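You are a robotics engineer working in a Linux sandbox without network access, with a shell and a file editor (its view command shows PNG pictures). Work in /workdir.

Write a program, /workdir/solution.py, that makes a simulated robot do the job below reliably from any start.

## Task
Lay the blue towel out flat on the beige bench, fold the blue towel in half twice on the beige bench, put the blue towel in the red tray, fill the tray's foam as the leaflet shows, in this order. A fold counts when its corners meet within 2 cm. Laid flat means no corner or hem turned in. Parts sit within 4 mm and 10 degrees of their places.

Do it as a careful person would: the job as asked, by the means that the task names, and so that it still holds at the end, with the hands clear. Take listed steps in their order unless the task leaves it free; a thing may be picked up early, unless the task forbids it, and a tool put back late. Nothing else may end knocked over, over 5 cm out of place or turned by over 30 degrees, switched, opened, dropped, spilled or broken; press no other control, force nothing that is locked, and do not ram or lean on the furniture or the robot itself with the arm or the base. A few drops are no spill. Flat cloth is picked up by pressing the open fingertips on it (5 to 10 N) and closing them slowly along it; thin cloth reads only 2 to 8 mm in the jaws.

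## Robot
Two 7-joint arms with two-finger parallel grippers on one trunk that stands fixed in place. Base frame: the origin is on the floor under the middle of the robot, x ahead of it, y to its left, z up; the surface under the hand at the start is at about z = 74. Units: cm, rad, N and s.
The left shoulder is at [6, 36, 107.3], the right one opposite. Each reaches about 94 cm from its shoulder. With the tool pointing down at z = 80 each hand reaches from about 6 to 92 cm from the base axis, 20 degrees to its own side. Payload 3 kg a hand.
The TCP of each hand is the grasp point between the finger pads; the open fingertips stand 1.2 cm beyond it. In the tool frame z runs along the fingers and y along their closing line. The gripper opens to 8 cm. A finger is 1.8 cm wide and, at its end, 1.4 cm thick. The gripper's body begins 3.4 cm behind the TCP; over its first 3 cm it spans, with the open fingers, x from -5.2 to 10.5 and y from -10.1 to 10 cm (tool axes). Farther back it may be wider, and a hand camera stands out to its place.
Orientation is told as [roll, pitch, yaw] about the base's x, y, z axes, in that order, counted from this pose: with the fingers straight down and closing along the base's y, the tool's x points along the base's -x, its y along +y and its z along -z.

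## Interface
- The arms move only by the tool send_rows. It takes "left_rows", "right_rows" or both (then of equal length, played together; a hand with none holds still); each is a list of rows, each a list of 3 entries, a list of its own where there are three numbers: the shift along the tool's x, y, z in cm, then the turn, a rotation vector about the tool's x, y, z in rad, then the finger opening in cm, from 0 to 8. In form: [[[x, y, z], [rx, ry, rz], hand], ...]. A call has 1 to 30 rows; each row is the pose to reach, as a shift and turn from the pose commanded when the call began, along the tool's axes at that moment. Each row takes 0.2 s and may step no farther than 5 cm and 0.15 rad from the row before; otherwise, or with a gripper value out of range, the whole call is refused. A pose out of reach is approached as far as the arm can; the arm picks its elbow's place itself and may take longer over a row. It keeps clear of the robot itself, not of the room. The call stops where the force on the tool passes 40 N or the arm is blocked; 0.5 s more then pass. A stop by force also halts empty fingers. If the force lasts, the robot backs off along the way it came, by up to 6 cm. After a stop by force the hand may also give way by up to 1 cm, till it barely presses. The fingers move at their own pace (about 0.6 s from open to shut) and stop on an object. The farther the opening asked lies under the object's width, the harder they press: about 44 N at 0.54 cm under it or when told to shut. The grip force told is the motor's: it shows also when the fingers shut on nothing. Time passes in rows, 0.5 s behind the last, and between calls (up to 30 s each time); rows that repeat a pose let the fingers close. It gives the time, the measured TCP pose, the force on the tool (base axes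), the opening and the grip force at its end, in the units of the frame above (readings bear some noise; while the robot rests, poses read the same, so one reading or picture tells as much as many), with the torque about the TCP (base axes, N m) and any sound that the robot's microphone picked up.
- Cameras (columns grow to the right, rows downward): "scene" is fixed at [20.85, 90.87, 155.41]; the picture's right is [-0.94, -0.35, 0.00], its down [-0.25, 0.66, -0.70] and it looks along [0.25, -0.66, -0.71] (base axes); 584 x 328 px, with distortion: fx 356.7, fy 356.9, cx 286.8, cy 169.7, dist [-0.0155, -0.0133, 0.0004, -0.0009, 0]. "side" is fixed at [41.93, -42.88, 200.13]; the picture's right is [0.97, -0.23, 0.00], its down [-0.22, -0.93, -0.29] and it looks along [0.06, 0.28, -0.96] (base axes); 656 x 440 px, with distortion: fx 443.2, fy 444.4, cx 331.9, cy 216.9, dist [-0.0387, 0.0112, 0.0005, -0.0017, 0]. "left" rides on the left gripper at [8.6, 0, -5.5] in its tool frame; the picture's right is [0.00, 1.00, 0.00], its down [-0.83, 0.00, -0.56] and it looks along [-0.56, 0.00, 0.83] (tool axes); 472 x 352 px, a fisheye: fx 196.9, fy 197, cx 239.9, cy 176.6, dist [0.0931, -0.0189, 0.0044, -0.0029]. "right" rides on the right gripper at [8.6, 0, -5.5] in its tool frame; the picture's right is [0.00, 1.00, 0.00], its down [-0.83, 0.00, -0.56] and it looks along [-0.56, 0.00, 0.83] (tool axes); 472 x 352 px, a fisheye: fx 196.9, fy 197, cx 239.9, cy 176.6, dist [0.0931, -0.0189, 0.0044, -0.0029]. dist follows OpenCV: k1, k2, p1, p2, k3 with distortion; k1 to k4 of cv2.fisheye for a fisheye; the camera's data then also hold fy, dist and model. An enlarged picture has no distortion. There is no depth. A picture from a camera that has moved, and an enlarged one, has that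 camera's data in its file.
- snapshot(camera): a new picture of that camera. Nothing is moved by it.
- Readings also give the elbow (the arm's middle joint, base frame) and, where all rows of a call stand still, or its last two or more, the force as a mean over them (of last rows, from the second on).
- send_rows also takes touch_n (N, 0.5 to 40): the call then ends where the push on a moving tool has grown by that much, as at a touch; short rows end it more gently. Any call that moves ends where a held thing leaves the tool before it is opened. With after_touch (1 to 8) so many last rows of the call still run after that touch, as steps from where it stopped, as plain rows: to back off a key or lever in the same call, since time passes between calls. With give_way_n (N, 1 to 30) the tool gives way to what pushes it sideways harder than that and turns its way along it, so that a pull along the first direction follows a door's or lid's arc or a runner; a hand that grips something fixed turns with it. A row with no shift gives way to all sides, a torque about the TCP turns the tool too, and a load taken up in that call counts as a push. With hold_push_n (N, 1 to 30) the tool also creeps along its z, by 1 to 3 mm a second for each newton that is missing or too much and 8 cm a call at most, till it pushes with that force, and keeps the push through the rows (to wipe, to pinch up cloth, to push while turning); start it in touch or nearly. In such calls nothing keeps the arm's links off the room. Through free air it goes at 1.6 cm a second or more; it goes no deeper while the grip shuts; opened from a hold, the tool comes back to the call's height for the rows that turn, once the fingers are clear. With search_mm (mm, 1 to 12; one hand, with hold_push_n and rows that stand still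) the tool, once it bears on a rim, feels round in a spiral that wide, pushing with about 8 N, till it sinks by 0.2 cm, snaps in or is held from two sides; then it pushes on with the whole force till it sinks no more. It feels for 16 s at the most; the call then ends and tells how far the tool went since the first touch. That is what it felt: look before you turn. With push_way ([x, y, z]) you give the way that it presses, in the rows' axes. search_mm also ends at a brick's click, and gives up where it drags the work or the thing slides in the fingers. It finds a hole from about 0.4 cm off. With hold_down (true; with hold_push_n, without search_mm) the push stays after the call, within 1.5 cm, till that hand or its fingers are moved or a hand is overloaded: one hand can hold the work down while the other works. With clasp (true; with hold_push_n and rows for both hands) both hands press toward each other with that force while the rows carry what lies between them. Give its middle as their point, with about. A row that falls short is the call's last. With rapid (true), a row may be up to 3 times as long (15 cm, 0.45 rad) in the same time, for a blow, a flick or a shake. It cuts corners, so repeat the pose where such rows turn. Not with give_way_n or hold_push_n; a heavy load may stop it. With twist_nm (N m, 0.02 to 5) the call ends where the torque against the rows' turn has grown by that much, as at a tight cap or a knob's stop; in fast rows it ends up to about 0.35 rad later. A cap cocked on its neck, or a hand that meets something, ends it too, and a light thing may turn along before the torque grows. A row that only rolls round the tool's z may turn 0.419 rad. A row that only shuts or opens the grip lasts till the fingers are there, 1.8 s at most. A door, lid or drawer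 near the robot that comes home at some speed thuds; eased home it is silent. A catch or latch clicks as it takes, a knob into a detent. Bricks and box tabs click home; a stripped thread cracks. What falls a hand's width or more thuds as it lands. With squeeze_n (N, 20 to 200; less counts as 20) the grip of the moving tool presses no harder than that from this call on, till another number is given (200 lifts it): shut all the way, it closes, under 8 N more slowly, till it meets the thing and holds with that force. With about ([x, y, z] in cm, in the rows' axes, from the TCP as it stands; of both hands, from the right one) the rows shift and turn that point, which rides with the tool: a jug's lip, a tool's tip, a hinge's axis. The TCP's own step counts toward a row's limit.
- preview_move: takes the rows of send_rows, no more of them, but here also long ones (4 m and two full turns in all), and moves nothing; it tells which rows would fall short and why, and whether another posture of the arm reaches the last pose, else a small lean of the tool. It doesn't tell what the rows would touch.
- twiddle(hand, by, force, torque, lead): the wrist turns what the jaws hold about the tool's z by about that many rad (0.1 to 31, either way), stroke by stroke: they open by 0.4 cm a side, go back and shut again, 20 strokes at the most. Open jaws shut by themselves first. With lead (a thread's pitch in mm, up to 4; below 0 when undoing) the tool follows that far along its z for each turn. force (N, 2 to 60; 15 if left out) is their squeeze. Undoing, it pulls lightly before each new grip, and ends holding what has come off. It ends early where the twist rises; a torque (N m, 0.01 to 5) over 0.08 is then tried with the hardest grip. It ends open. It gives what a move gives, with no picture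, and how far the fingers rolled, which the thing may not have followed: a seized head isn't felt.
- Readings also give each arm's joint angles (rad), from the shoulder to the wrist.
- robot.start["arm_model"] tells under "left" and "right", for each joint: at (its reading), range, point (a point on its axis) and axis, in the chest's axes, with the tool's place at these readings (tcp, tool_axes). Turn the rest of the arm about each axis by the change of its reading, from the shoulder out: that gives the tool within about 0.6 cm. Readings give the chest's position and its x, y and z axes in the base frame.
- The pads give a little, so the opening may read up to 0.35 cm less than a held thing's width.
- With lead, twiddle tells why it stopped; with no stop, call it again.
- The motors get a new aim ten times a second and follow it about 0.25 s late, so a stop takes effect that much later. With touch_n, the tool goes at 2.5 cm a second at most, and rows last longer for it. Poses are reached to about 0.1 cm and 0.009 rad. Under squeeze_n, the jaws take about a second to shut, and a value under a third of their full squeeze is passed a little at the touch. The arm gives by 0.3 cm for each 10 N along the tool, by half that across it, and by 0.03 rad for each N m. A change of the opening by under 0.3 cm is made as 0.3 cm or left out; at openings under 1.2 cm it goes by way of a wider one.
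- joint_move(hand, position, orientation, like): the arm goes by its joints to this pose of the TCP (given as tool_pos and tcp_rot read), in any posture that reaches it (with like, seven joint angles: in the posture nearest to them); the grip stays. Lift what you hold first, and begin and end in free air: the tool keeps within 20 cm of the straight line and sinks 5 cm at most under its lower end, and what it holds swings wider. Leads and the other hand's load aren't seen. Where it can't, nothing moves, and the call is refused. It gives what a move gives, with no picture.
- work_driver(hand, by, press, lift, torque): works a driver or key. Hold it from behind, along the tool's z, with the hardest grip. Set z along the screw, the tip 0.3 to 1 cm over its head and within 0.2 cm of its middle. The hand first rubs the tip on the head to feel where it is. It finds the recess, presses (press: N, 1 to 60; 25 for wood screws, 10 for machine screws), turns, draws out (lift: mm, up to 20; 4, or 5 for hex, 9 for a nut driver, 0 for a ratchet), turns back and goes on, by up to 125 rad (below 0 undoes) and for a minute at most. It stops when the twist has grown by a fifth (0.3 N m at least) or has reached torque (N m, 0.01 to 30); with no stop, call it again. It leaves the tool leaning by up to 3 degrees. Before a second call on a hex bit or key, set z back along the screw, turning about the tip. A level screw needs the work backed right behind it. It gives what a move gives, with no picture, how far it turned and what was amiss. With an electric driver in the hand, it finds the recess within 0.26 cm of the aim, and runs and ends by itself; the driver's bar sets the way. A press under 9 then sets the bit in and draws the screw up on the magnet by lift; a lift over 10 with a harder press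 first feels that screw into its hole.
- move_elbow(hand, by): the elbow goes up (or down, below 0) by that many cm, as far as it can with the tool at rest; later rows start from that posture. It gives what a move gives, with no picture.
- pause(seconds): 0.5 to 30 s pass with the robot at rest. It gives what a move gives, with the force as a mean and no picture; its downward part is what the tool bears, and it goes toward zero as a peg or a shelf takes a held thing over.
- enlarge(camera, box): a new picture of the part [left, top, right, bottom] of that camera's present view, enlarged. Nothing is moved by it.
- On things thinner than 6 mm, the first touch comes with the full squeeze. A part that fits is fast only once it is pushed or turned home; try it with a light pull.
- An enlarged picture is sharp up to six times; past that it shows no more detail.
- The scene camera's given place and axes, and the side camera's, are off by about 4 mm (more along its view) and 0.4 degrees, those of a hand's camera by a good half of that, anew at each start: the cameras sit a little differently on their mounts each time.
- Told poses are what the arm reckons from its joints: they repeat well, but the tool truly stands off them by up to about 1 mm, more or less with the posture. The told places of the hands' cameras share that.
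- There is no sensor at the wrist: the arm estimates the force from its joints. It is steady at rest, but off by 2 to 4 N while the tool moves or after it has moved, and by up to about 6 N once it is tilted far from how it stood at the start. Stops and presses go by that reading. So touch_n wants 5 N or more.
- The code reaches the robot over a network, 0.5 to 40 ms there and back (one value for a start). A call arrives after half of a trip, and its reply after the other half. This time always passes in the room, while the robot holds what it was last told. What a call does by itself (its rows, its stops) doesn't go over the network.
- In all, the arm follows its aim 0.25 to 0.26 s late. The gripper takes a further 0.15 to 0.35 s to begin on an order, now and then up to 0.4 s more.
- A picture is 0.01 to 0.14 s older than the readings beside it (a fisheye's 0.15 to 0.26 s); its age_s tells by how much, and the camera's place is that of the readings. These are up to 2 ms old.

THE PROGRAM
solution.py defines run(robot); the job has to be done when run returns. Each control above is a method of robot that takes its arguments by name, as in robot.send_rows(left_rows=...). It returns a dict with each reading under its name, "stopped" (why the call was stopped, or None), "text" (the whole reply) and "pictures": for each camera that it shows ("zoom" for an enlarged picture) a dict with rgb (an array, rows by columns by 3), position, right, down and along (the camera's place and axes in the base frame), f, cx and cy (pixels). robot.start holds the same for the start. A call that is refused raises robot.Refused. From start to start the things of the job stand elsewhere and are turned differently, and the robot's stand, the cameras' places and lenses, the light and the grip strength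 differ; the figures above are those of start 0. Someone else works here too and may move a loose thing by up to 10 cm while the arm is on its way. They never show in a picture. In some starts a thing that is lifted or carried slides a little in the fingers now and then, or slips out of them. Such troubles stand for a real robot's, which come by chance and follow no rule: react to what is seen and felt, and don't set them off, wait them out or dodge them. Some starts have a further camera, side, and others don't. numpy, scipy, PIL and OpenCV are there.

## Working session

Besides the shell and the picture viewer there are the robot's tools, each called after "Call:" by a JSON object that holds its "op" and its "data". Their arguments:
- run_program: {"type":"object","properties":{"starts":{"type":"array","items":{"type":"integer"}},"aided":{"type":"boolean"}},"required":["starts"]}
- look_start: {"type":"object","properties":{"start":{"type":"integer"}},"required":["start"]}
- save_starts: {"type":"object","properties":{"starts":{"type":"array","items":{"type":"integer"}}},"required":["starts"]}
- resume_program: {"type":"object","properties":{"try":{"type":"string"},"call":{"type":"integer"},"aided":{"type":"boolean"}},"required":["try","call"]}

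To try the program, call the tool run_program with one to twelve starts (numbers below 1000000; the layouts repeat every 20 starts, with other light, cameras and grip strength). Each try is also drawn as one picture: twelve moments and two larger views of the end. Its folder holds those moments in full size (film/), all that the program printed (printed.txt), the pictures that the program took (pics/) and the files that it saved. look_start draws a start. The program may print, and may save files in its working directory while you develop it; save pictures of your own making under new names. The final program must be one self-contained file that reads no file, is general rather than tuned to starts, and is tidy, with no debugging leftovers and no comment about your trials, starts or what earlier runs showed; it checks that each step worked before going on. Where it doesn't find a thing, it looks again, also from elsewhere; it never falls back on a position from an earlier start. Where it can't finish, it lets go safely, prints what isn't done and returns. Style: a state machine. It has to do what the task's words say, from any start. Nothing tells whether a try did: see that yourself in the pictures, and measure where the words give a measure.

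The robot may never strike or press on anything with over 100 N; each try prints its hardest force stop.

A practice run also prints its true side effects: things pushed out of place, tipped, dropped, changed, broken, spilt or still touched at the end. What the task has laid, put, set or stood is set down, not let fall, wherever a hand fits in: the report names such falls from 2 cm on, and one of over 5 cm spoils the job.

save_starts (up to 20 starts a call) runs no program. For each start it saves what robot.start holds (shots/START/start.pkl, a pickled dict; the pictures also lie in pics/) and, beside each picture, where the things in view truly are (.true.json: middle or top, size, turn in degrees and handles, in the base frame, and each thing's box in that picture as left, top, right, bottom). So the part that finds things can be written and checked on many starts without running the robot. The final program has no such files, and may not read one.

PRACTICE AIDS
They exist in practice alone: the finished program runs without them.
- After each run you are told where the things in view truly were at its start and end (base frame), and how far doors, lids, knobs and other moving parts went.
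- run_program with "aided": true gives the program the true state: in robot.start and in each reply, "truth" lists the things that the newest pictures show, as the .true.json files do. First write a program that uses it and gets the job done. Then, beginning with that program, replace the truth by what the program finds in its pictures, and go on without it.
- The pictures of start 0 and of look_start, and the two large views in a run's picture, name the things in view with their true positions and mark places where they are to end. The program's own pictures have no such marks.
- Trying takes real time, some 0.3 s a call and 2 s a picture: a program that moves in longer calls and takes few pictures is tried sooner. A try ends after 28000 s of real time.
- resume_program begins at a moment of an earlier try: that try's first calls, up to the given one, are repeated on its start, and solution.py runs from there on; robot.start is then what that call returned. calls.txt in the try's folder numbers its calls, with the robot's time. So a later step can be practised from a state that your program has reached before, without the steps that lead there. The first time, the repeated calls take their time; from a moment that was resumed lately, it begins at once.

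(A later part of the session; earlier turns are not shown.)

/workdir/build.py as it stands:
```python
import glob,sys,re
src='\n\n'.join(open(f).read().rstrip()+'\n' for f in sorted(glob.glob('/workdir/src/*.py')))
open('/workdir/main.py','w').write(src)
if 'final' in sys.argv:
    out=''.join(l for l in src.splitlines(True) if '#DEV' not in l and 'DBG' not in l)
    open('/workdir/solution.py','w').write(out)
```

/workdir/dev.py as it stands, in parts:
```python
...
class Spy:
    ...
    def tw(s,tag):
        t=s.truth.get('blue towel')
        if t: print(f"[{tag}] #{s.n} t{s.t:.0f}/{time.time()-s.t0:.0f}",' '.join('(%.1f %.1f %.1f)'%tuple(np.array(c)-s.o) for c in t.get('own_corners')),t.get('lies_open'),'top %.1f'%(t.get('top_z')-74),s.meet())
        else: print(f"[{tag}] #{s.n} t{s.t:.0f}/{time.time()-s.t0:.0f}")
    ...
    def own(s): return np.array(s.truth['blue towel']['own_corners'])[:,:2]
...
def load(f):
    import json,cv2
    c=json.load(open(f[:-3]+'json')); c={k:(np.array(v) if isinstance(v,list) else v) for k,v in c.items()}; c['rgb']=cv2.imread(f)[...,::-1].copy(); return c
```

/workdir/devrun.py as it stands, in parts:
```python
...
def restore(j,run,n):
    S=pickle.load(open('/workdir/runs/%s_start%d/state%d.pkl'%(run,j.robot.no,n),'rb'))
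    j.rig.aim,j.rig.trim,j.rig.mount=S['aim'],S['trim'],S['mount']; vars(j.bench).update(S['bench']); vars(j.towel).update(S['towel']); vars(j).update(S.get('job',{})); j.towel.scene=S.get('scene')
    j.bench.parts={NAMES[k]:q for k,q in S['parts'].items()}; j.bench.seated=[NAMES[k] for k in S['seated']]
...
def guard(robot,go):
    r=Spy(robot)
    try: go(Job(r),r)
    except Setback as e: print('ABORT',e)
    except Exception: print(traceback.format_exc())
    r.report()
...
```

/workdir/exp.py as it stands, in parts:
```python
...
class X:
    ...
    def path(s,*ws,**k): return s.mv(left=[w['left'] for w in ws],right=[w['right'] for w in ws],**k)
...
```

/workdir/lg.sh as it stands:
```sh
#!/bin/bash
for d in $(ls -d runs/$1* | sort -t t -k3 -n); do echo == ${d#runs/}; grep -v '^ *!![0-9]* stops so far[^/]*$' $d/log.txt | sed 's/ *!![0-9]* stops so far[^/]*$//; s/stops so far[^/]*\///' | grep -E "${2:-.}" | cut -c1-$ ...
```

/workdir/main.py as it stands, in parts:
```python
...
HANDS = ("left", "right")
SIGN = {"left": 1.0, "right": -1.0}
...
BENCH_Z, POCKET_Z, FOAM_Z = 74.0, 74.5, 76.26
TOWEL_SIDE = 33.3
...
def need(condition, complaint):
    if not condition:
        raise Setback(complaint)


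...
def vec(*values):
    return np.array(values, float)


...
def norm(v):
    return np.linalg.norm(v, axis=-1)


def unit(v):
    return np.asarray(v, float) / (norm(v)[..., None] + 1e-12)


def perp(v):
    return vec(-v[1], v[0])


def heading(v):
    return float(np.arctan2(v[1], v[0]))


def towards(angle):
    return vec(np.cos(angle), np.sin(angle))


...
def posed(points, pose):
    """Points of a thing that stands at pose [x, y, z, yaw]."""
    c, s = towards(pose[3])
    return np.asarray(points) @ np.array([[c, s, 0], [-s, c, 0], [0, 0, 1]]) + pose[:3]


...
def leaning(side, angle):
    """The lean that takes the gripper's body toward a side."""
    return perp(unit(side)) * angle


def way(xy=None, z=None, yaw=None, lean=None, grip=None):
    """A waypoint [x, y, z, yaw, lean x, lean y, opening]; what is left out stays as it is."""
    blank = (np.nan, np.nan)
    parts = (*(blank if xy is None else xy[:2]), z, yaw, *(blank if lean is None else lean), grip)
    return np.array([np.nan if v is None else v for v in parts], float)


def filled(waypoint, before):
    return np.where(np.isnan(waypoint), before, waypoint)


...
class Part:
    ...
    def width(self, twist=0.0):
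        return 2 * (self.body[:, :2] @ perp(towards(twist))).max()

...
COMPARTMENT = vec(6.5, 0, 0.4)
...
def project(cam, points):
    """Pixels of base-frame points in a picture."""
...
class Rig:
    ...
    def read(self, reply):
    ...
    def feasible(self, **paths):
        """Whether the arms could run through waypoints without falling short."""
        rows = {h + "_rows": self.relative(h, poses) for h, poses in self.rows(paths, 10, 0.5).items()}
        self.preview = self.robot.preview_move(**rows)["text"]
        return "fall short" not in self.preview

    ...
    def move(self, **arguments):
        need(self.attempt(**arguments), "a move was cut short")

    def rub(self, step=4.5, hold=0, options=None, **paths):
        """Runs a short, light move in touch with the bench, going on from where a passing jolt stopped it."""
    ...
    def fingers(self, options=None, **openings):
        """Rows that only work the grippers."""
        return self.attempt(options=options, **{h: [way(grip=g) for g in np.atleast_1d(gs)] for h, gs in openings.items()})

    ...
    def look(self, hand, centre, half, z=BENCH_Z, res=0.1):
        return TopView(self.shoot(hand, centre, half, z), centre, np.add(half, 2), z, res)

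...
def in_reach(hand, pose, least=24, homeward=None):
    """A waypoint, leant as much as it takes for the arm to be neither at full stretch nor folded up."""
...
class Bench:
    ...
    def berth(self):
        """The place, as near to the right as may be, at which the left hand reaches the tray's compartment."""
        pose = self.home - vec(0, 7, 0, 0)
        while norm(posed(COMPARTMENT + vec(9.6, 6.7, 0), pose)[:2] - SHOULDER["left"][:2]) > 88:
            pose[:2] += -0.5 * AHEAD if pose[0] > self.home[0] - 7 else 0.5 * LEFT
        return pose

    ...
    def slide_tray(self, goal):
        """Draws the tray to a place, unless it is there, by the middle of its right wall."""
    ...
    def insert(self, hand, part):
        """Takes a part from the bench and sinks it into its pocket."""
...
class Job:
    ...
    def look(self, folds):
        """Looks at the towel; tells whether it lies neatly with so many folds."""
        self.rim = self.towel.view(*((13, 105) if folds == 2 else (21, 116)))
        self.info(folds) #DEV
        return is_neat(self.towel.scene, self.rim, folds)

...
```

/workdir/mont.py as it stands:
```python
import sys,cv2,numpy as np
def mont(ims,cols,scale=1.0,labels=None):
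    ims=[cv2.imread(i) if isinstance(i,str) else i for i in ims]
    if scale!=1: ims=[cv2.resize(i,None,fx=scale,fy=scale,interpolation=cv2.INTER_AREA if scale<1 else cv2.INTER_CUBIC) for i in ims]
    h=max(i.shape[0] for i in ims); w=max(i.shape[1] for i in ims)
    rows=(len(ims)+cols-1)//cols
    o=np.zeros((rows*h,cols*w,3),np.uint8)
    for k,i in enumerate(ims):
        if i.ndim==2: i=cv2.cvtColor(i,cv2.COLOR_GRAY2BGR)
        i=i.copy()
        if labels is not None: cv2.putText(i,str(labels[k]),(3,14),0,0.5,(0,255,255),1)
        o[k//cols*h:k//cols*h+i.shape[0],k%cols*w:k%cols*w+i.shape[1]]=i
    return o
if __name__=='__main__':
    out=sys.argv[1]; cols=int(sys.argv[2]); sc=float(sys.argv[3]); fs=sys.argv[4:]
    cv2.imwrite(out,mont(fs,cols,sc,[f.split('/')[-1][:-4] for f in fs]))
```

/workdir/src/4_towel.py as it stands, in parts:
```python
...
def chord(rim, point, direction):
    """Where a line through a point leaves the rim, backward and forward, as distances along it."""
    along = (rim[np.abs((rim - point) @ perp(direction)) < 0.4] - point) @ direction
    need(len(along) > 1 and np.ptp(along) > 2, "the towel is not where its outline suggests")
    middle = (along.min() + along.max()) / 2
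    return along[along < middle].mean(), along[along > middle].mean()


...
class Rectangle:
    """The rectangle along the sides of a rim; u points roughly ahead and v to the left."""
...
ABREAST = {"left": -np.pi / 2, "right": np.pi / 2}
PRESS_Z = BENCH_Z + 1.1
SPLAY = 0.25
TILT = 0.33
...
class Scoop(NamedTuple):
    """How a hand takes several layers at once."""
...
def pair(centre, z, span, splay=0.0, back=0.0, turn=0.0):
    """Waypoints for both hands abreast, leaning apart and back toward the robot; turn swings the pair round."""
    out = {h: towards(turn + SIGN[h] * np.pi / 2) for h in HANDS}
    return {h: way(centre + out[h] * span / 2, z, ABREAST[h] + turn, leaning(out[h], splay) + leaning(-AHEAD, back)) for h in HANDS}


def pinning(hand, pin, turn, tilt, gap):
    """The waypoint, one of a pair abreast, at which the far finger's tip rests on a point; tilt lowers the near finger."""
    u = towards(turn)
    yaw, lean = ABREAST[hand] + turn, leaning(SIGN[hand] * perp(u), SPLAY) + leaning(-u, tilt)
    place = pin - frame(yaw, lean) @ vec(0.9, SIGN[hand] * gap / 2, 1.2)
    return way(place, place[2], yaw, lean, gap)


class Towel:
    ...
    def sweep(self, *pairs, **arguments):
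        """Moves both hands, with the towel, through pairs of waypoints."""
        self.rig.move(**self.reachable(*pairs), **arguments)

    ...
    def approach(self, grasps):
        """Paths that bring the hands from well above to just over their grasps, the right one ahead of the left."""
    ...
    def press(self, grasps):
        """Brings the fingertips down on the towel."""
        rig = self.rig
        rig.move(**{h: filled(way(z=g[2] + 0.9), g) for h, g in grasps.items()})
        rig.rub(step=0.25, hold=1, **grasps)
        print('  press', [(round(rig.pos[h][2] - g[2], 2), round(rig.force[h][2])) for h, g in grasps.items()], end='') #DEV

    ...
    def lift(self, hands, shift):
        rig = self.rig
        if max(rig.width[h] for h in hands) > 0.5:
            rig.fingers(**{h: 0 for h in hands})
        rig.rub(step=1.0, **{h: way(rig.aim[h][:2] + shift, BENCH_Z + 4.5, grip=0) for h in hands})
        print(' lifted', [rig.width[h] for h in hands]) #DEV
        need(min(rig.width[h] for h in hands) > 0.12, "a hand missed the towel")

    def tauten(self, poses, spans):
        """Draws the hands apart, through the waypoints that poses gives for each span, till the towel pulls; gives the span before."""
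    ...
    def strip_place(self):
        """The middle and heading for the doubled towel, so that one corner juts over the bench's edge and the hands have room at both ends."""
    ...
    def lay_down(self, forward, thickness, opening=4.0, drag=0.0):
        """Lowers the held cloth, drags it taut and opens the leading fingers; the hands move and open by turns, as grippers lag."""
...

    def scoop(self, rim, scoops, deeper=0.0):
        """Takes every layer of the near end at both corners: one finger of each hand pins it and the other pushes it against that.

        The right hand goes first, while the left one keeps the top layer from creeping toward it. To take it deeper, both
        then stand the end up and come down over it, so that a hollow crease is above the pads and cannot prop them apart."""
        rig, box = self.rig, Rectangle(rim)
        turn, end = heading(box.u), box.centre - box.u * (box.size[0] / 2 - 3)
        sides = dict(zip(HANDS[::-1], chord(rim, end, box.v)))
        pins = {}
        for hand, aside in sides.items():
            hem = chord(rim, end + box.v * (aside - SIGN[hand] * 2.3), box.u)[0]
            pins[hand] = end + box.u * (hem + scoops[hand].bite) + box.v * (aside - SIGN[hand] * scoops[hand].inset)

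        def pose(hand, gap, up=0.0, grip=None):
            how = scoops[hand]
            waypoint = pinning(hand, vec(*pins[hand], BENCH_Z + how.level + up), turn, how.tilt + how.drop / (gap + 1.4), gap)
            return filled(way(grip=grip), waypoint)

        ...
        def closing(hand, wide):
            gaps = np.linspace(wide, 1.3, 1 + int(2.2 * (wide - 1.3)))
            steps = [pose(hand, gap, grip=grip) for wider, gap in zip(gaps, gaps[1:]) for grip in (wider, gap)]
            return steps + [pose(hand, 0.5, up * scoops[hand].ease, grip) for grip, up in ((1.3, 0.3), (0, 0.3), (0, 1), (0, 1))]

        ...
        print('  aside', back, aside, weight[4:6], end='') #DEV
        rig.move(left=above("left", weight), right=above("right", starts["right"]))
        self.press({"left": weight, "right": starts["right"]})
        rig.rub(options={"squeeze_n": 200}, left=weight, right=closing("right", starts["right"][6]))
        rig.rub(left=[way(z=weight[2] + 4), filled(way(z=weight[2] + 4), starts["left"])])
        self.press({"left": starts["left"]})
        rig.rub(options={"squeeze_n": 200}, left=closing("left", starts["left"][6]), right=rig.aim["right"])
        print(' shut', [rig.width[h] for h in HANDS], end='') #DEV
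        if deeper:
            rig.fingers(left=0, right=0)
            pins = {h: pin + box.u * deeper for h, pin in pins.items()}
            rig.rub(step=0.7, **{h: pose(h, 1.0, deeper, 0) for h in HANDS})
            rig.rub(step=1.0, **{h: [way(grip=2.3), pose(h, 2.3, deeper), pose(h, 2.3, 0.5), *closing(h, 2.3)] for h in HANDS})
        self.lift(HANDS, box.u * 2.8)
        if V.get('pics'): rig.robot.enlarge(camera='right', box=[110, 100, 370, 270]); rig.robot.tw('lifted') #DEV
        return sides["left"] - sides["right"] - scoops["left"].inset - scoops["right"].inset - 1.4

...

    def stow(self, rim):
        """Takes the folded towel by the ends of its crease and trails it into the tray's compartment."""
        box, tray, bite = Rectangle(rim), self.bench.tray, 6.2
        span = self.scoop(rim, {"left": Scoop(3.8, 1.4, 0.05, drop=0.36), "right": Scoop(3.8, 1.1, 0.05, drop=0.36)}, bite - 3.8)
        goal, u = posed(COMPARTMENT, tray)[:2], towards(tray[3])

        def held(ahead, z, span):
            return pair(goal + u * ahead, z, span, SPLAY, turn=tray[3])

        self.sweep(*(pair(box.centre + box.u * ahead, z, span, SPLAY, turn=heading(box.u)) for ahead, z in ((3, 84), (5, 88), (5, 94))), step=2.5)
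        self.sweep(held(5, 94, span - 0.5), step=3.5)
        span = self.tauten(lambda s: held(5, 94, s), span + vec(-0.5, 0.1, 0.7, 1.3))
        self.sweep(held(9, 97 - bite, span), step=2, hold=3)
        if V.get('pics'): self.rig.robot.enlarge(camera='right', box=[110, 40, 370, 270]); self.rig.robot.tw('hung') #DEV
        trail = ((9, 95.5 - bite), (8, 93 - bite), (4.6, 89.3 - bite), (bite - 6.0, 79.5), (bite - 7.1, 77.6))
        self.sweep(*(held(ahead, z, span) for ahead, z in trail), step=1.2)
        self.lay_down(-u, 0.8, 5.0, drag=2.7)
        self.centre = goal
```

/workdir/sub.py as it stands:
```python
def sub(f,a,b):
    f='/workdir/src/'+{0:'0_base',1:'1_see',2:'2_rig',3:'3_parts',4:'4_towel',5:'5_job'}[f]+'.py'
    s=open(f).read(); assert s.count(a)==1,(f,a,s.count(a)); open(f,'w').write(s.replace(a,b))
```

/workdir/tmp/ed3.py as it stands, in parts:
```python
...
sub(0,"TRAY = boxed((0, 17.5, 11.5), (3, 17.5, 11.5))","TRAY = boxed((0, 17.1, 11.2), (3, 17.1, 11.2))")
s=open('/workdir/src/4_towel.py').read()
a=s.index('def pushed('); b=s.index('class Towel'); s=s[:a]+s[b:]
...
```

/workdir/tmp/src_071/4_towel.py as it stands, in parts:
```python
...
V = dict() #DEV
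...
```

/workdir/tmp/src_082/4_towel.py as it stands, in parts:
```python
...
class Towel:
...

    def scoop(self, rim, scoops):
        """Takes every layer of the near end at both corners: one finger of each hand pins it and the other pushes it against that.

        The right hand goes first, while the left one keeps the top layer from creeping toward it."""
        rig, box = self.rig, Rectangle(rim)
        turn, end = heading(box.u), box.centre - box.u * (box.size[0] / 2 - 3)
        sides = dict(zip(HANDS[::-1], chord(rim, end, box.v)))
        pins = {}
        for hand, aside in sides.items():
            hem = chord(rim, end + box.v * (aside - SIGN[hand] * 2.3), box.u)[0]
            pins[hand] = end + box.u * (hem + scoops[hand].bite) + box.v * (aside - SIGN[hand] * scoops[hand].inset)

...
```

```bash
cd /workdir && cp -r src tmp/src_085 && cat > tmp/e1.py <<'EOF'
from sub import sub
# take out the second stage
sub(4,'''    def scoop(self, rim, scoops, deeper=0.0):''','''    def scoop(self, rim, scoops):''')
sub(4,'''toward it. To take it deeper, both
        then stand the end up and come down over it, so that a hollow crease is above the pads and cannot prop them apart."""''','''toward it."""''')
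sub(4,'''        if deeper:
            rig.fingers(left=0, right=0)
            pins = {h: pin + box.u * deeper for h, pin in pins.items()}
            rig.rub(step=0.7, **{h: pose(h, 1.0, deeper, 0) for h in HANDS})
            rig.rub(step=1.0, **{h: [way(grip=2.3), pose(h, 2.3, deeper), pose(h, 2.3, 0.5), *closing(h, 2.3)] for h in HANDS})
''','')
s=open('src/4_towel.py').read()
i=s.index('    def stow(self, rim):')
s=s[:i]+'''    def turn_round(self, rim):
        """Slides the folded towel under two fingertips, a quarter turn round, till its four corners jut over the bench's edge."""
        rig, box = self.rig, Rectangle(rim)
        middle, slant = self.strip_place()
        goal = middle - towards(slant) * TOWEL_SIDE / 4
        grasp = way(box.centre, PRESS_Z + 0.35, heading(box.u) + 0.75 * np.pi, (0, 0), 8)
        rig.move(**self.approach({"right": grasp}))
        self.press({"right": grasp})
        r = rig.robot; r.snapshot(camera='right'); r.tw('pressed'); o = r.own() #DEV
        rig.rub(step=0.6, hold=1, right=way(box.centre + unit(goal - box.centre) * 3)) #DEV
        r.snapshot(camera='right'); r.tw('drag'); print(rig.force['right'], norm(r.own() - o)); need(norm(r.own() - o).min() > 1.8, 'shear') #DEV
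        rig.rub(step=0.6, hold=1, right=way(goal, yaw=slant + np.pi / 4))
        r.snapshot(camera='right'); r.tw('turned'); print(rig.force['right']) #DEV
        self.centre = goal

    def stow(self, rim):
        """Takes the folded towel by its jutting side and trails it into the tray's compartment."""
        box, tray = Rectangle(rim), self.bench.tray
        bite = np.clip((self.bench.edge - rim[:, 0].min() + 0.6) / box.u[0], 2.8, 3.5)
        span = self.scoop(rim, {"left": Scoop(3.0, 1.8, 0.05, drop=0.36, ease=0.45), "right": Scoop(bite, 0.8, 0.1, tilt=TILT, ease=0.45)})
        goal, u = posed(COMPARTMENT, tray)[:2], towards(tray[3])

        def held(ahead, z, span):
            return pair(goal + u * ahead, z, span, SPLAY, turn=tray[3])

        self.sweep(*(pair(box.centre + box.u * ahead, z, span, SPLAY, turn=heading(box.u)) for ahead, z in ((1, 86), (5, 92), (5, 97))), step=2.5)
        self.sweep(held(5, 97, span - 0.5), step=3.5)
        span = self.tauten(lambda s: held(5, 97, s), span + vec(-0.5, 0.1, 0.7, 1.3))
        self.sweep(held(9, 93.2, span), step=2, hold=3)
        if V.get('pics'): self.rig.robot.enlarge(camera='right', box=[110, 40, 370, 270]); self.rig.robot.tw('hung') #DEV
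        self.sweep(*(held(ahead, z, span) for ahead, z in ((9, 91.7), (8, 89.2), (4.6, 85.5), (-2.7, 79.5), (-5.8, 77.8))), step=1.2)
        self.lay_down(-u, 0.9)
        self.centre = goal
'''
open('src/4_towel.py','w').write(s)
EOF
python tmp/e1.py && python build.py && cat > solution.py <<'EOF'
import sys; sys.path.insert(0,'/workdir')
from devrun import *
def go(j,r):
    main.V.update(pics=1); run='075'
    aim=dict(j.rig.aim); restore(j,run,131); j.rig.aim=aim; j.bench.tray=j.bench.berth()
    j.rim=pickle.load(open('/workdir/runs/%s_start%d/look2_%d.pkl'%(run,j.robot.no,145),'rb'))[0][0]
    r.tw('start'); t=j.towel
    t.turn_round(j.rim); j.look(2)
    t.stow(j.rim); j.look(2)
def run(robot): guard(robot,go)
EOF
```

```text
(no output)
```

Call:
{"op": "resume_program", "data": {"try": "075_start270", "call": 145, "aided": true}}

```text
start 270: the program ran to its end; ended at 262 s after 8 calls; force stops 0; side effects: shift towel is still touched; picture: runs/086_start270/film.png
truly, at the start (base frame, cm): blue towel middle [62.6, -7.1, 75.8], its own corners [[65.7, -6.0, 74.1], [69.7, -16.0, 75.9], [61.3, -21.1, 74.1], [57.3, 2.1, 74.1]], 33% lying open; beige bench top [59.7, -2.0, 74.0], turned -90.0 degrees; red tray top [63.0, -34.0, 74.4], turned -90.0 degrees; grease tin middle [61.6, 17.4, 75.8], turned 83.0 degrees; oil bottle middle [43.5, 39.9, 78.3], turned -13.0 degrees; threadlock bottle middle [55.3, 16.6, 77.5], turned 59.0 degrees; bit case middle [47.2, 30.5, 76.1], turned -4.0 degrees; earplug case middle [59.7, 24.6, 76.0], turned 114.0 degrees; air coupling middle [37.8, 43.7, 76.1], turned -85.0 degrees; leaflet middle [75.8, 32.1, 88.3], turned -90.0 degrees; red tray middle [56.5, -34.0, 75.5], turned -90.0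 degrees
truly, at the end (base frame, cm): blue towel middle [58.4, -9.8, 74.3], its own corners [[61.0, -19.2, 75.6], [63.7, -20.0, 74.1], [63.9, -20.0, 74.2], [62.8, -19.8, 75.6]], 27% lying open; beige bench top [59.7, -2.0, 74.0], turned -90.0 degrees; red tray top [56.4, -35.0, 74.4], turned -92.0 degrees; grease tin middle [41.2, 23.1, 75.8], turned 93.0 degrees; oil bottle middle [43.5, 39.9, 78.3], turned -13.0 degrees; threadlock bottle middle [57.1, 35.1, 77.5], turned 82.0 degrees; bit case middle [47.2, 30.5, 76.1], turned -4.0 degrees; earplug case middle [59.7, 24.6, 76.0], turned 114.0 degrees; air coupling middle [37.8, 43.7, 76.1], turned -85.0 degrees; red tray middle [49.9, -34.8, 75.5], turned -92.0 degrees; leaflet middle [75.8, 32.1, 88.3], turned -90.0 degrees
```

```bash
cd /workdir && ./lg.sh 086
```

```text
== 086_start270
[start] #0 t0/2 (27.3 2.5 1.8) (27.8 2.5 0.1) (27.9 2.5 0.2) (27.4 2.0 1.4) 0.27 top 1.9 MEET 0.7
  place [6.3 2.6 2.6 2.8]
  press [(0.12, 4)][pressed] #4 t260/22 (27.1 2.3 1.9) (27.8 2.5 0.1) (27.9 2.5 0.2) (27.4 2.0 1.4) 0.27 top 1.9 MEET 0.8
[drag] #6 t262/34 (25.0 3.3 1.6) (27.8 2.5 0.1) (27.9 2.5 0.2) (26.8 2.7 1.6) 0.27 top 2.2 MEET 3.0
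[ 2.2 -0.5  4.1] [2.33 0.   0.   0.92]
ABORT shear
[end] #6 t262/34 (25.0 3.3 1.6) (27.8 2.5 0.1) (27.9 2.5 0.2) (26.8 2.7 1.6) 0.27 top 2.2 MEET 3.0
   in tray [[10.5, 16.0, 1.6], [13.3, 15.3, 0.1], [13.5, 15.3, 0.2], [12.4, 15.4, 1.6]]
END tray [-6.6 -0.8] -2.0 oil 82.05/-0.50/0 gre 50.61/-0.50/0 bit 64.69/-0.50/88 thr 72.93/-0.50/0 air 85.84/-0.50/0 ear 53.82/-0.50/26
```

```bash
cd /workdir && sed -n '/def lay_down/,$p' tmp/src_069/4_towel.py; ./lg.sh 069 'lifted|look1|Setback in .fold' 150 | grep -v 'MEET' | head -120; ls *.md notes* 2>/dev/null
```

```text
    def lay_down(self, forward, thickness, opening=4.0):
        """Lowers the held cloth and opens the leading fingers; the hands move and open by turns, as grippers lag."""
        rig = self.rig
        rig.rub(step=0.3, **{h: way(z=PRESS_Z + 0.55 + thickness + 0.7 * norm(rig.aim[h][4:6])) for h in HANDS})
        if V.get('pics') and thickness: rig.robot.enlarge(camera='right', box=[110, 100, 370, 270]); rig.robot.tw('down') #DEV
        paths = {h: [] for h in HANDS}
        for hand, gap in product(HANDS, np.linspace(1.3, opening, 4)):
            paths[hand] += [way(grip=gap), in_reach(hand, filled(way(rig.aim[hand][:2] + forward * gap / 2, grip=gap), rig.aim[hand]), 0)]
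        rig.rub(hold=1, **paths)
        if V.get('pics') and thickness: rig.robot.enlarge(camera='right', box=[110, 100, 370, 270]); rig.robot.tw('open') #DEV

    def scoop(self, rim, bites, tilts, thickness):
        """Takes every layer of the near end at both corners: one finger of each hand pins it and the other pushes it against that."""
        rig, box = self.rig, Rectangle(rim)
        turn, end = heading(box.u), box.centre - box.u * (box.size[0] / 2 - 3)
        sides = dict(zip(HANDS[::-1], chord(rim, end, box.v)))
        pins = {}
        for hand, aside in sides.items():
            hem = chord(rim, end + box.v * (aside - SIGN[hand] * 2.3), box.u)[0]
            pins[hand] = vec(*(end + box.u * (hem + bites[hand]) + box.v * (aside - SIGN[hand] * INSET[hand])), BENCH_Z + thickness)

        def pose(hand, gap, up=-0.25):
            return pinning(hand, pins[hand] + vec(0, 0, up), turn, tilts[hand] or 1.05 * thickness / (gap + 1.4), gap)

        gaps = {h: np.linspace(1.3 + bites[h], 1.3, 7) for h in HANDS}
        hover = {h: pose(h, gaps[h][0], 3) for h in HANDS}
        high = {h: filled(way(hover[h][:2] + box.u * 4 + SIGN[h] * box.v * 2, 88), hover[h]) for h in HANDS}
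        for ahead in (0, 5, 10, 15) if tilts["right"] else ():
            with suppress(rig.robot.Refused):
                rig.posture("right", filled(way(high["right"][:2] + AHEAD * ahead, 88 + ahead / 2), high["right"]), ELBOW_AHEAD)
                break
        rig.move(**{h: [high[h], hover[h]] for h in HANDS})
        self.press({h: pose(h, gaps[h][0]) for h in HANDS})
        if V.get('pics'): rig.robot.enlarge(camera='right', box=[110, 100, 370, 270]); rig.robot.tw('pinned') #DEV
        rig.rub(options={"squeeze_n": 200}, **{h: [filled(way(grip=grip), pose(h, gap)) for wider, gap in zip(gaps[h], gaps[h][1:])
                                                   for grip in (wider, gap)] for h in HANDS})
        if V.get('pics'): rig.robot.enlarge(camera='right', box=[110, 100, 370, 270]); rig.robot.tw('narrow') #DEV
        rig.rub(**{h: [filled(way(grip=grip), pose(h, 0.4, up)) for grip, up in ((1.3, -0.1), (0, -0.1), (0, 0.1), (0, 0.2))] for h in HANDS})
        rig.fingers(left=0, right=0)
        if V.get('pics'): rig.robot.enlarge(camera='right', box=[110, 100, 370, 270]); rig.robot.tw('shut') #DEV
        self.lift(HANDS, box.u * 2.8)
        if V.get('pics'): rig.robot.enlarge(camera='right', box=[110, 100, 370, 270]); rig.robot.tw('lifted') #DEV
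        return sides["left"] - sides["right"] - sum(INSET.values()) - 1.4

    def far_corner(self, box, expected):
        """Where the right hand, on its way there, sees the doubled towel's far right corner."""
        view = self.rig.look("right", expected + box.v * 2, 7, BENCH_Z + 0.25, 0.07)
        around = box_distance((view.xy - expected) @ np.array([box.u, box.v]).T - (0, 2), (5, 5)) < 0
        rims = view.patches(is_towel(*view.tint(self.bench.paper["right"])) & around, 12)
        corner = right_corner(rims[0], box.u) if rims else expected
        print('  corner', corner - expected) #DEV
        return corner if norm(corner - expected) < 3 else expected

    def fold_twice(self, rim):
        """Carries the jutting end of the doubled towel over onto its far end."""
        box, bites = Rectangle(rim), {"left": 2.3, "right": 3.0}
        turn, corner = heading(box.u), right_corner(rim, box.u)
        print('  jut %.2f' % (self.bench.edge - rim[:, 0].min()), 'edge %.2f' % (self.bench.edge - self.rig.robot.edge)) #DEV
        span = self.scoop(rim, bites, TILTS, 0.26)

        def arc(*points):
            end = corner + box.v * (span / 2 + INSET["right"] + 0.7) - box.u * 0.5
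            return ({h: pair(end - box.u * (short + bites[h]), z, span, SPLAY, turn=turn)[h] for h in HANDS} for short, z in points)

        self.sweep(*arc((20, 84.2), (14.2, 88.2), (10, 87.1), (6, 84)), step=1.5, hold=2)
        corner = self.far_corner(box, corner)
        if V.get('pics'): self.rig.robot.tw('arc'); print('   seen', corner - self.rig.robot.o[:2]) #DEV
        self.sweep(*arc((1.5, 79.2), (0, 77.4)), step=1.5)
        self.lay_down(box.u, 0.45)
        self.centre = box.centre + box.u * 8.3

    # ----- stowing

    def stow(self, rim):
        """Takes the folded towel by the ends of its crease and trails it into the tray's compartment."""
        box, tray = Rectangle(rim), self.bench.tray
        span = self.scoop(rim, dict.fromkeys(HANDS, 3.0), dict.fromkeys(HANDS, 0), 0.5)
        goal, u = posed(COMPARTMENT, tray)[:2], towards(tray[3])

        def held(ahead, z, span):
            return pair(goal + u * ahead, z, span, SPLAY, turn=tray[3])

        self.sweep(*(pair(box.centre + box.u * ahead, z, span, SPLAY, turn=heading(box.u)) for ahead, z in ((1, 86), (5, 92), (5, 97))), step=2.5)
        self.sweep(held(5, 97, span - 0.5), step=3.5)
        span = self.tauten(lambda s: held(5, 97, s), span + vec(-0.5, 0.1, 0.7, 1.3))
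        self.sweep(held(8.5, 93, span), step=2, hold=3)
        if V.get('pics'): self.rig.robot.enlarge(camera='right', box=[110, 40, 370, 270]); self.rig.robot.tw('hung') #DEV
        self.sweep(*(held(ahead, z, span) for ahead, z in ((8.5, 91), (7.8, 88.8), (4.6, 85.2), (-3.2, 79.2), (-6.3, 77.8))), step=1.2)
        self.lay_down(-u, 0.9, 3.0)
        self.centre = goal
== 069_start200
 lifted [0.22, 0.24]
  press [(0.23, 3), (0.31, 11)] lifted [0.22, 0.25]
  press [(0.25, 6), (0.28, 11)] lifted [0.24, 0.18]
  press [(0.28, 7), (0.29, 13)] lifted [0.28, 0.29]
[look1] #143 t262/1043 (-3.2 13.3 0.2) (28.2 2.0 1.3) (28.3 1.9 0.1) (-3.1 14.1 -0.3) 0.52 top 1.3 meet 0.8
 lifted [0.22, 0.22]
[lifted] #157 t288/1199 (1.8 11.6 4.6) (28.0 2.0 1.3) (28.2 1.9 0.1) (-1.8 15.1 0.9) 0.49 top 5.1 meet 4.9
Setback in 'fold_twice': the second fold is not neat
  press [(0.17, 5)] lifted [0.0]
  press [(0.46, 6), (0.47, 17)] lifted [0.18, 0.41]
  press [(0.31, 6), (0.38, 13)] lifted [0.29, 0.24]
  press [(0.27, 9)] lifted [0.22]
  press [(0.26, 6), (0.37, 13)] lifted [0.27, 0.25]
  press [(0.26, 10)] lifted [0.22]
  press [(0.32, 9), (0.24, 10)] lifted [0.25, 0.45]
  press [(0.25, 7), (0.29, 10)] lifted [0.18, 0.28]
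  press [(0.18, 4), (0.29, 8)] lifted [0.22, 0.24]
  press [(0.26, 7), (0.31, 8)] lifted [0.29, 0.24]
[look1] #390 t764/3375 (-3.0 13.6 1.6) (28.2 3.4 2.1) (28.6 2.2 0.1) (-2.5 14.0 0.8) 0.51 top 2.1 meet 1.3
 lifted [0.0, 0.27]
Setback in 'fold_twice': a hand missed the towel
 lifted [0.25, 0.27]
[lifted] #430 t826/3672 (1.3 11.5 5.6) (27.5 3.4 2.1) (28.1 2.1 0.1) (1.6 11.9 4.9) 0.44 top 5.8 meet 1.4
 lifted [0.57, 0.48]
== 069_start201
 lifted [0.26, 0.26]
  press [(0.33, 6), (0.32, 11)] lifted [0.26, 0.29]
[look1] #112 t204/624 (-2.8 9.1 -0.3) (28.2 -2.7 0.1) (28.7 -3.1 0.1) (-2.3 8.4 -0.2) 0.51 top 1.8 meet 0.8
 lifted [0.19, 0.29]
[lifted] #127 t228/772 (2.1 7.4 4.9) (28.5 -2.8 0.1) (28.5 -3.1 0.2) (2.0 7.3 5.3) 0.46 top 5.3 meet 0.3
 lifted [0.48, 0.64]
== 069_start202
  press [(0.26, 7), (0.31, 9)] lifted [0.27, 0.27]
  press [(0.31, 8), (0.33, 8)] lifted [0.25, 0.23]
[look1] #117 t215/695 (28.5 -3.1 0.9) (-2.9 8.4 0.1) (-2.8 9.4 0.0) (28.2 -2.6 0.6) 0.51 top 1.7 meet 1.0
 lifted [0.19, 0.27]
[lifted] #130 t237/799 (28.5 -3.2 0.7) (1.2 6.9 4.7) (1.6 7.8 4.7) (28.2 -2.6 0.3) 0.46 top 4.8 meet 1.0
 lifted [0.44, 0.23]
== 069_start203
  press [(0.38, 10), (0.28, 3)] lifted [0.23, 0.25]
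  press [(0.31, 7), (0.37, 6)] lifted [0.25, 0.34]
  press [(0.42, 6), (0.41, 5)] lifted [0.25, 0.19]
  press [(0.31, 10), (0.31, 3)] lifted [0.27, 0.0]
  press [(0.42, 5), (0.34, 5)] lifted [0.27, 0.23]
  press [(0.35, 6), (0.34, 5)] lifted [0.17, 0.23]
  press [(0.32, 6), (0.33, 6)] lifted [0.17, 0.63]
  press [(0.4, 8), (0.3, 5)] lifted [0.29, 0.25]
[look1] #288 t525/2160 (-2.8 14.5 0.4) (29.4 3.9 0.4) (29.0 3.3 0.6) (-2.0 14.0 1.1) 0.52 top 1.1 meet 0.9
 lifted [0.23, 0.3]
[lifted] #301 t547/2240 (1.8 12.9 4.6) (29.2 4.0 0.7) (28.5 3.2 0.7) (1.8 12.7 4.7) 0.45 top 4.8 meet 1.0
 lifted [0.32, 0.27]
== 069_start204
  press [(0.31, 8), (0.28, 4)] lifted [0.32, 0.2]
  press [(0.33, 7), (0.28, 8)] lifted [0.24, 0.3]
[look1] #108 t202/673 (-2.9 25.4 -0.2) (26.1 8.0 0.1) (26.6 7.9 0.2) (-2.6 24.5 0.0) 0.52 top 1.0 meet 0.9
 lifted [0.2, 0.28]
[lifted] #121 t225/803 (1.9 22.7 4.4) (26.0 8.0 0.1) (25.1 7.6 0.3) (2.0 23.4 5.4) 0.44 top 5.4 meet 1.0
 lifted [0.44, 0.24]
== 069_start205
  press [(0.26, 8), (0.29, 8)] lifted [0.25, 0.25]
  press [(0.28, 10), (0.31, 7)] lifted [0.31, 0.25]
[look1] #117 t211/676 (-3.0 16.5 -0.2) (28.8 4.8 0.1) (28.9 4.4 0.2) (-2.5 16.0 0.1) 0.52 top 1.2 meet 0.7
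 lifted [0.28, 0.28]
[lifted] #132 t237/817 (1.3 14.9 4.7) (28.8 4.8 0.1) (28.8 4.5 0.2) (1.3 14.6 4.6) 0.46 top 4.8 meet 0.3
 lifted [0.68, 0.78]
== 069_start206
  press [(0.29, 9), (0.31, 12)] lifted [0.29, 0.23]
  press [(0.28, 10), (0.31, 10)] lifted [0.23, 0.23]
[look1] #114 t208/687 (-3.0 8.4 -0.3) (28.9 -2.1 0.1) (31.2 -1.2 0.1) (-1.1 7.3 0.2) 0.52 top 2.4 meet 2.5
Setback in 'fold_once': the first fold is not neat
  press [(0.31, 9), (0.37, 11)] lifted [0.75, 0.0]
 lifted [0.29, 0.2]
  press [(0.28, 10)] lifted [0.29]
 lifted [0.38, 0.09]
 lifted [0.35, 0.0]
  press [(0.24, 8)] lifted [0.23]
 lifted [0.35, 0.23]
  press [(0.24, 8)] lifted [0.23]
 lifted [0.26, 0.0]
 lifted [0.35, 0.29]
  press [(0.26, 10)] lifted [0.26]
 lifted [0.2, 0.32]
 lifted [0.26, 0.23]
 lifted [0.29, 0.29]
[look1] #437 t796/3297 (-2.5 7.8 2.3) (28.6 -4.1 0.3) (28.8 -3.9 0.2) (-0.5 9.5 0.1) 0.51 top 2.3 meet 2.6
 lifted [0.2, 0.2]
[lifted] #449 t811/3371 (1.9 6.3 3.3) (28.3 -4.1 0.3) (28.6 -3.9 0.3) (1.6 8.9 3.1) 0.45 top 4.7 meet 2.6
Setback in 'fold_twice': the second fold is not neat
  press [(0.2, 8)] lifted [0.23]
 lifted [0.49, 0.35]
 lifted [0.0]
== 069_start207
  press [(0.24, 9), (0.34, 8)] lifted [0.24, 0.21]
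  press [(0.29, 9), (0.35, 6)] lifted [0.24, 0.24]
[look1] #125 t240/747 (-2.9 14.4 -0.3) (28.5 1.9 0.1) (28.6 1.7 0.2) (-2.5 14.0 -0.2) 0.52 top 1.2 meet 0.6
 lifted [0.18, 0.27]
[lifted] #138 t264/881 (2.0 12.5 4.8) (28.2 1.9 0.1) (27.6 1.5 0.1) (1.9 12.7 5.6) 0.45 top 5.6 meet 0.7
 lifted [0.36, 0.42]
== 069_start208
  press [(0.29, 7), (0.3, 6)] lifted [0.31, 0.18]
 lifted [0.26, 0.0]
 lifted [0.26, 0.34]
  press [(0.25, 5)] lifted [0.0]
  press [(0.35, 6), (0.29, 12)] lifted [0.21, 0.18]
 lifted [0.18, 0.18]
 lifted [0.26, 0.23]
 lifted [0.29]
 lifted [0.34, 0.31]
 lifted [0.26, 0.26]
[look1] #327 t562/2203 (-3.0 9.0 0.4) (-2.4 8.4 1.3) (28.4 -3.8 1.9) (26.4 -0.9 0.1) 0.51 top 1.9 meet 3.5
 lifted [0.18, 0.26]
[lifted] #342 t589/2332 (1.7 7.1 4.8) (1.6 6.9 4.9) (28.2 -3.7 2.2) (26.4 -0.8 0.1) 0.45 top 4.9 meet 3.4
Setback in 'fold_twice': a move was cut short
 lifted [0.57, 0.44]
== 069_start209
 lifted [0.26, 0.22]
  press [(0.23, 9), (0.28, 8)] lifted [0.3, 0.22]
[look1] #90 t160/561 (-3.4 14.3 -0.3) (27.8 2.5 0.1) (28.8 2.2 0.1) (-2.7 13.3 0.1) 0.51 top 1.5 meet 1.2
 lifted [0.18, 0.33]
```

```bash
cd /workdir && for n in $(seq -w 001 086); do ds=$(ls -d runs/${n}_* 2>/dev/null); d=$(echo $ds | cut -d' ' -f1); echo "$n x$(echo $ds | wc -w) ${d#runs/} $(grep -E '^def ' $d/solution.py | sed 's/def //; s/(.*//' | tr '\n' ' ' | cut -c1-100)"; done
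```

```text
001 x0  
002 x1 002_start2 run 
003 x1 003_start2 run 
004 x10 004_start0 run 
005 x10 005_start10 run 
006 x6 006_start13 run 
007 x1 007_start34 run 
008 x6 008_start0 run 
009 x1 009_start13 run 
010 x6 010_start109 run 
011 x4 011_start13 run 
012 x6 012_start113 run go 
013 x2 013_start13 run 
014 x6 014_start113 run go 
015 x6 015_start113 run go 
016 x6 016_start113 run go 
017 x1 017_start3 run 
018 x6 018_start113 run go 
019 x1 019_start93 run go 
020 x1 020_start93 run go 
021 x1 021_start93 run go 
022 x1 022_start93 run go 
023 x1 023_start93 run go 
024 x1 024_start93 run go 
025 x1 025_start93 run go 
026 x1 026_start93 run go 
027 x1 027_start93 run go 
028 x1 028_start93 run go 
029 x1 029_start93 run go 
030 x1 030_start93 run go 
031 x1 031_start93 run go 
032 x1 032_start93 run go 
033 x1 033_start93 run go 
034 x6 034_start113 run go 
035 x2 035_start13 run go 
036 x2 036_start13 run go 
037 x6 037_start111 run go robot_snap 
038 x6 038_start121 run go 
039 x6 039_start141 run go 
040 x6 040_start141 run go 
041 x6 041_start140 run go 
042 x1 042_start158 run go 
043 x1 043_start153 run go 
044 x1 044_start151 run go 
045 x1 045_start153 run go 
046 x1 046_start153 run go 
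047 x1 047_start153 run go 
048 x1 048_start153 run go 
049 x4 049_start144 run go 
050 x1 050_start153 run go 
051 x8 051_start164 run go 
052 x1 052_start153 run go 
053 x1 053_start153 run go 
054 x1 054_start153 run go 
055 x1 055_start153 run go 
056 x1 056_start153 run go 
057 x4 057_start164 run go 
058 x4 058_start164 run go 
059 x4 059_start164 run go 
060 x6 060_start164 run go 
061 x6 061_start164 run go 
062 x1 062_start164 run go 
063 x1 063_start164 run go 
064 x1 064_start164 run go 
065 x1 065_start164 run go 
066 x6 066_start183 run go 
067 x1 067_start164 run go 
068 x1 068_start164 run go 
069 x12 069_start200 go run 
070 x3 070_start208 go run 
071 x6 071_start202 go run 
072 x6 072_start202 go run 
073 x6 073_start221 go run 
074 x6 074_start229 go run 
075 x6 075_start261 go run 
076 x1 076_start270 go run 
077 x1 077_start270 go run 
078 x1 078_start270 go run 
079 x1 079_start270 go run 
080 x1 080_start270 go run 
081 x1 081_start270 go run 
082 x1 082_start270 go run 
083 x1 083_start270 go run 
084 x1 084_start270 go run 
085 x6 085_start280 go run 
086 x1 086_start270 go run grep: /solution.py: No such file or directory
```

```bash
cd /workdir && cat > tmp/e2.py <<'EOF'
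from sub import sub
sub(4,'''def pinning(hand, pin, turn, tilt, gap):''','''def pinning(hand, pin, turn, tilt, gap, splay=SPLAY):''')
sub(4,'''leaning(SIGN[hand] * perp(u), SPLAY) + leaning(-u, tilt)''','''leaning(SIGN[hand] * perp(u), splay) + leaning(-u, tilt)''')
s=open('src/4_towel.py').read()
i=s.index('    def turn_round(self, rim):')
s=s[:i]+'''    def stow(self, rim):
        """Takes the folded towel by the middle of its crease and tows it round, over the tray's wall, into the compartment."""
        rig, box, tray, r = self.rig, Rectangle(rim), self.bench.tray, self.rig.robot
        def pic(tag): r.enlarge(camera='scene', box=V['box']); r.tw(tag)
        turn, bite = heading(box.u), V.get('bite', 3.8)
        pin = box.centre + box.u * (chord(rim, box.centre, box.u)[0] + bite) + box.v * V.get('off', 0.9)

        def pose(gap, up=0.0, grip=None):
            return filled(way(grip=grip), pinning("right", vec(*pin, BENCH_Z + 0.05 + up), turn, 0.36 / (gap + 1.4), gap, 0))

        def above(hand, waypoint):
            high = filled(way(waypoint[:2] + box.u * 4 + SIGN[hand] * box.v * 2, 88), waypoint)
            return [in_reach(hand, high, 0), in_reach(hand, filled(way(z=waypoint[2] + 3), waypoint), 0)]

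        gaps = np.linspace(1.3 + bite, 1.3, 1 + int(2.2 * bite))
        closing = [pose(gap, grip=grip) for wider, gap in zip(gaps, gaps[1:]) for grip in (wider, gap)] + [pose(0.5, 0, grip) for grip in (1.3, 0, 0, 0)]
        start = pose(1.3 + bite)
        for aside, splay, back in product((4, 5.5, 6.8), (0.25, 0.45), (2.5, 5)):
            point = box.centre + box.u * (box.size[0] / 2 - back) + box.v * aside
            weight = in_reach("left", pinning("left", vec(*point, BENCH_Z - 0.03), turn, 0, 2, splay))
            if rig.feasible(left=[*above("left", weight), weight + vec(0, -0.7, 0, 0, 0, 0, 0)], right=[*above("right", start), pose(0.5)]):
                break
            print('   no', aside, splay, back, rig.preview[:100].replace('\\n', ' ')) #DEV
        print('  aside', aside, splay, back, end='') #DEV
        rig.move(left=above("left", weight), right=above("right", start))
        self.press({"left": weight, "right": start})
        rig.rub(options={"squeeze_n": 200}, left=weight, right=closing)
        rig.move(left=[way(z=weight[2] + 4), way(weight[:2] + box.v * 10, 92), way((max(46, self.bench.edge + 10), self.lane + 38), 108, -0.9, (0, 0), 8)])
        print(' shut', rig.width['right']); pic('shut')
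        self.lift(["right"], box.u * 2.8)
        pic('lifted')
        goal, across = posed(COMPARTMENT, tray)[:2], perp(towards(tray[3]))
        a, entry = rig.aim["right"][:2], goal + across * 13
        handles = a, a + towards(turn + np.pi + 0.95) * 7, entry + towards(tray[3] + np.pi / 2 + 0.3) * 8, entry
        t = np.linspace(0, 1, 20)[1:, None]
        line = np.vstack([sum(k * t ** i * (1 - t) ** (3 - i) * p for i, (k, p) in enumerate(zip((1, 3, 3, 1), handles))), np.linspace(entry, goal - across * 5.2, 13)[1:]])
        tail, path = a + box.u * 9, []
        for xy in line:
            tail = xy + unit(tail - xy) * 9
            z = np.interp((xy - goal) @ across, (-5.2, 3, 8, 14, 21), (77.6, 79.2, 81.3, 81.3, 78.5))
            path.append(way(xy, z, ABREAST["right"] + heading(tail - xy), (0, 0)))
        print(np.round(np.array(path)[::3, :4], 1), rig.feasible(right=path[::2]), rig.preview[:200])
        for k, part in enumerate((path[:7], path[7:13], path[13:19], path[19:25], path[25:])):
            rig.move(step=2, right=part); pic('tow%d' % k)
        rig.rub(step=0.3, right=way(z=PRESS_Z + 1.45))
        rig.rub(hold=1, right=[w for gap in np.linspace(1.3, 3.4, 4) for w in (way(grip=gap), way(path[-1][:2] - across * gap / 2))])
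        pic('open')
        self.centre = goal
'''
open('src/4_towel.py','w').write(s)
EOF
python tmp/e2.py && python build.py && cat > solution.py <<'EOF'
import sys; sys.path.insert(0,'/workdir')
from devrun import *
def go(j,r):
    main.V.update(pics=1); run='075'
    aim=dict(j.rig.aim); restore(j,run,131); j.rig.aim=aim; j.bench.tray=j.bench.berth()
    j.rim=pickle.load(open('/workdir/runs/%s_start%d/look2_%d.pkl'%(run,j.robot.no,145),'rb'))[0][0]
    r.tw('start'); t=j.towel; b=j.bench
    c=r.snapshot(camera='scene')['pictures']['scene']; uv=project(c,np.array([[40,-55,74],[75,-55,74],[40,5,74],[75,5,74],[55,-20,90.]])); main.V['box']=[int(v) for v in (*np.maximum(uv.min(0),0),*np.minimum(uv.max(0),[584,328]))]
    b.slide_tray(b.home-vec(6.5,7.5,0,0))
    t.stow(j.rim); j.look(2)
def run(robot): guard(robot,go)
EOF
```

```text
(no output)
```

Call:
{"op": "resume_program", "data": {"try": "075_start270", "call": 145, "aided": true}}

```text
start 270: the program ran to its end; ended at 273 s after 16 calls; force stops 0; side effects: none; picture: runs/087_start270/film.png
truly, at the start (base frame, cm): blue towel middle [62.6, -7.1, 75.8], its own corners [[65.7, -6.0, 74.1], [69.7, -16.0, 75.9], [61.3, -21.1, 74.1], [57.3, 2.1, 74.1]], 33% lying open; beige bench top [59.7, -2.0, 74.0], turned -90.0 degrees; red tray top [63.0, -34.0, 74.4], turned -90.0 degrees; grease tin middle [61.6, 17.4, 75.8], turned 83.0 degrees; oil bottle middle [43.5, 39.9, 78.3], turned -13.0 degrees; threadlock bottle middle [55.3, 16.6, 77.5], turned 59.0 degrees; bit case middle [47.2, 30.5, 76.1], turned -4.0 degrees; earplug case middle [59.7, 24.6, 76.0], turned 114.0 degrees; air coupling middle [37.8, 43.7, 76.1], turned -85.0 degrees; leaflet middle [75.8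, 32.1, 88.3], turned -90.0 degrees; red tray middle [56.5, -34.0, 75.5], turned -90.0 degrees
truly, at the end (base frame, cm): blue towel middle [59.2, -10.1, 74.4], its own corners [[63.3, -20.0, 75.8], [63.7, -20.0, 74.1], [63.9, -20.0, 74.2], [63.4, -20.5, 75.4]], 27% lying open; beige bench top [59.7, -2.0, 74.0], turned -90.0 degrees; red tray top [57.0, -41.5, 74.4], turned -92.0 degrees; grease tin middle [41.2, 23.1, 75.8], turned 93.0 degrees; oil bottle middle [43.5, 39.9, 78.3], turned -13.0 degrees; threadlock bottle middle [57.1, 35.1, 77.5], turned 82.0 degrees; bit case middle [47.2, 30.5, 76.1], turned -4.0 degrees; earplug case middle [59.7, 24.6, 76.0], turned 114.0 degrees; air coupling middle [37.8, 43.7, 76.1], turned -85.0 degrees; red tray middle [50.5, -41.3, 75.5], turned -92.0 degrees; leaflet middle [75.8, 32.1, 88.3], turned -90.0 degrees
```

```bash
cd /workdir && ./lg.sh 087; cat lastpics.py; ls runs/087*/pics/*.png
```

```text
== 087_start270
[start] #0 t0/2 (27.3 2.5 1.8) (27.8 2.5 0.1) (27.9 2.5 0.2) (27.4 2.0 1.4) 0.27 top 1.9 MEET 0.7
  aside 4 0.25 2.5  !!14 stopped in row 12 (left hand): the arm was blocked (arm near the other arm)
ABORT a move was cut short
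[end] #14 t273/41 (27.3 2.5 1.8) (27.8 2.5 0.1) (27.9 2.5 0.2) (27.4 2.0 1.4) 0.27 top 1.9 MEET 0.7
   in tray [[12.0, 21.7, 1.8], [12.4, 21.7, 0.1], [12.6, 21.8, 0.2], [12.2, 21.2, 1.4]]
END tray [-6.  -7.3] -2.0 oil 88.48/-0.50/0 gre 57.05/-0.50/0 bit 71.13/-0.50/88 thr 79.01/-0.50/0 air 92.37/-0.50/0 ear 59.86/-0.50/26
import glob,cv2,sys
from mont import mont
# lastpics.py cols size n run...
cols,sz,n=map(int,sys.argv[1:4]); ims=[]
for d in sys.argv[4:]:
    dd=glob.glob(f'runs/{d}*')[0]
    k=sum(l.split()[1]=='enlarge' for l in open(dd+'/calls.log'))
    for x in sorted(glob.glob(dd+'/pics/*_zoom.png'))[-k:][-n:]:
        i=cv2.imread(x); s=sz/max(i.shape[:2]); i=cv2.resize(i,None,fx=s,fy=s,interpolation=cv2.INTER_AREA); cv2.putText(i,d+':'+x[-12:-9],(3,14),0,.45,(0,255,255),1); ims.append(i)
cv2.imwrite('tmp/a.png',mont(ims,cols))
runs/087_start270/pics/178_zoom.png
runs/087_start270/pics/179_left.png
runs/087_start270/pics/180_right.png
runs/087_start270/pics/181_scene.png
runs/087_start270/pics/183_zoom.png
runs/087_start270/pics/193_zoom.png
```

```bash
cd /workdir && python - <<'EOF'
from sub import sub
sub(4,"V.get('off', 0.9)","V.get('off', -1.2)")
sub(4,"product((4, 5.5, 6.8), (0.25, 0.45), (2.5, 5))","product((5.8, 6.8), (0.45,), (2.5, 5))")
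EOF
python build.py
```

```text
(no output)
```

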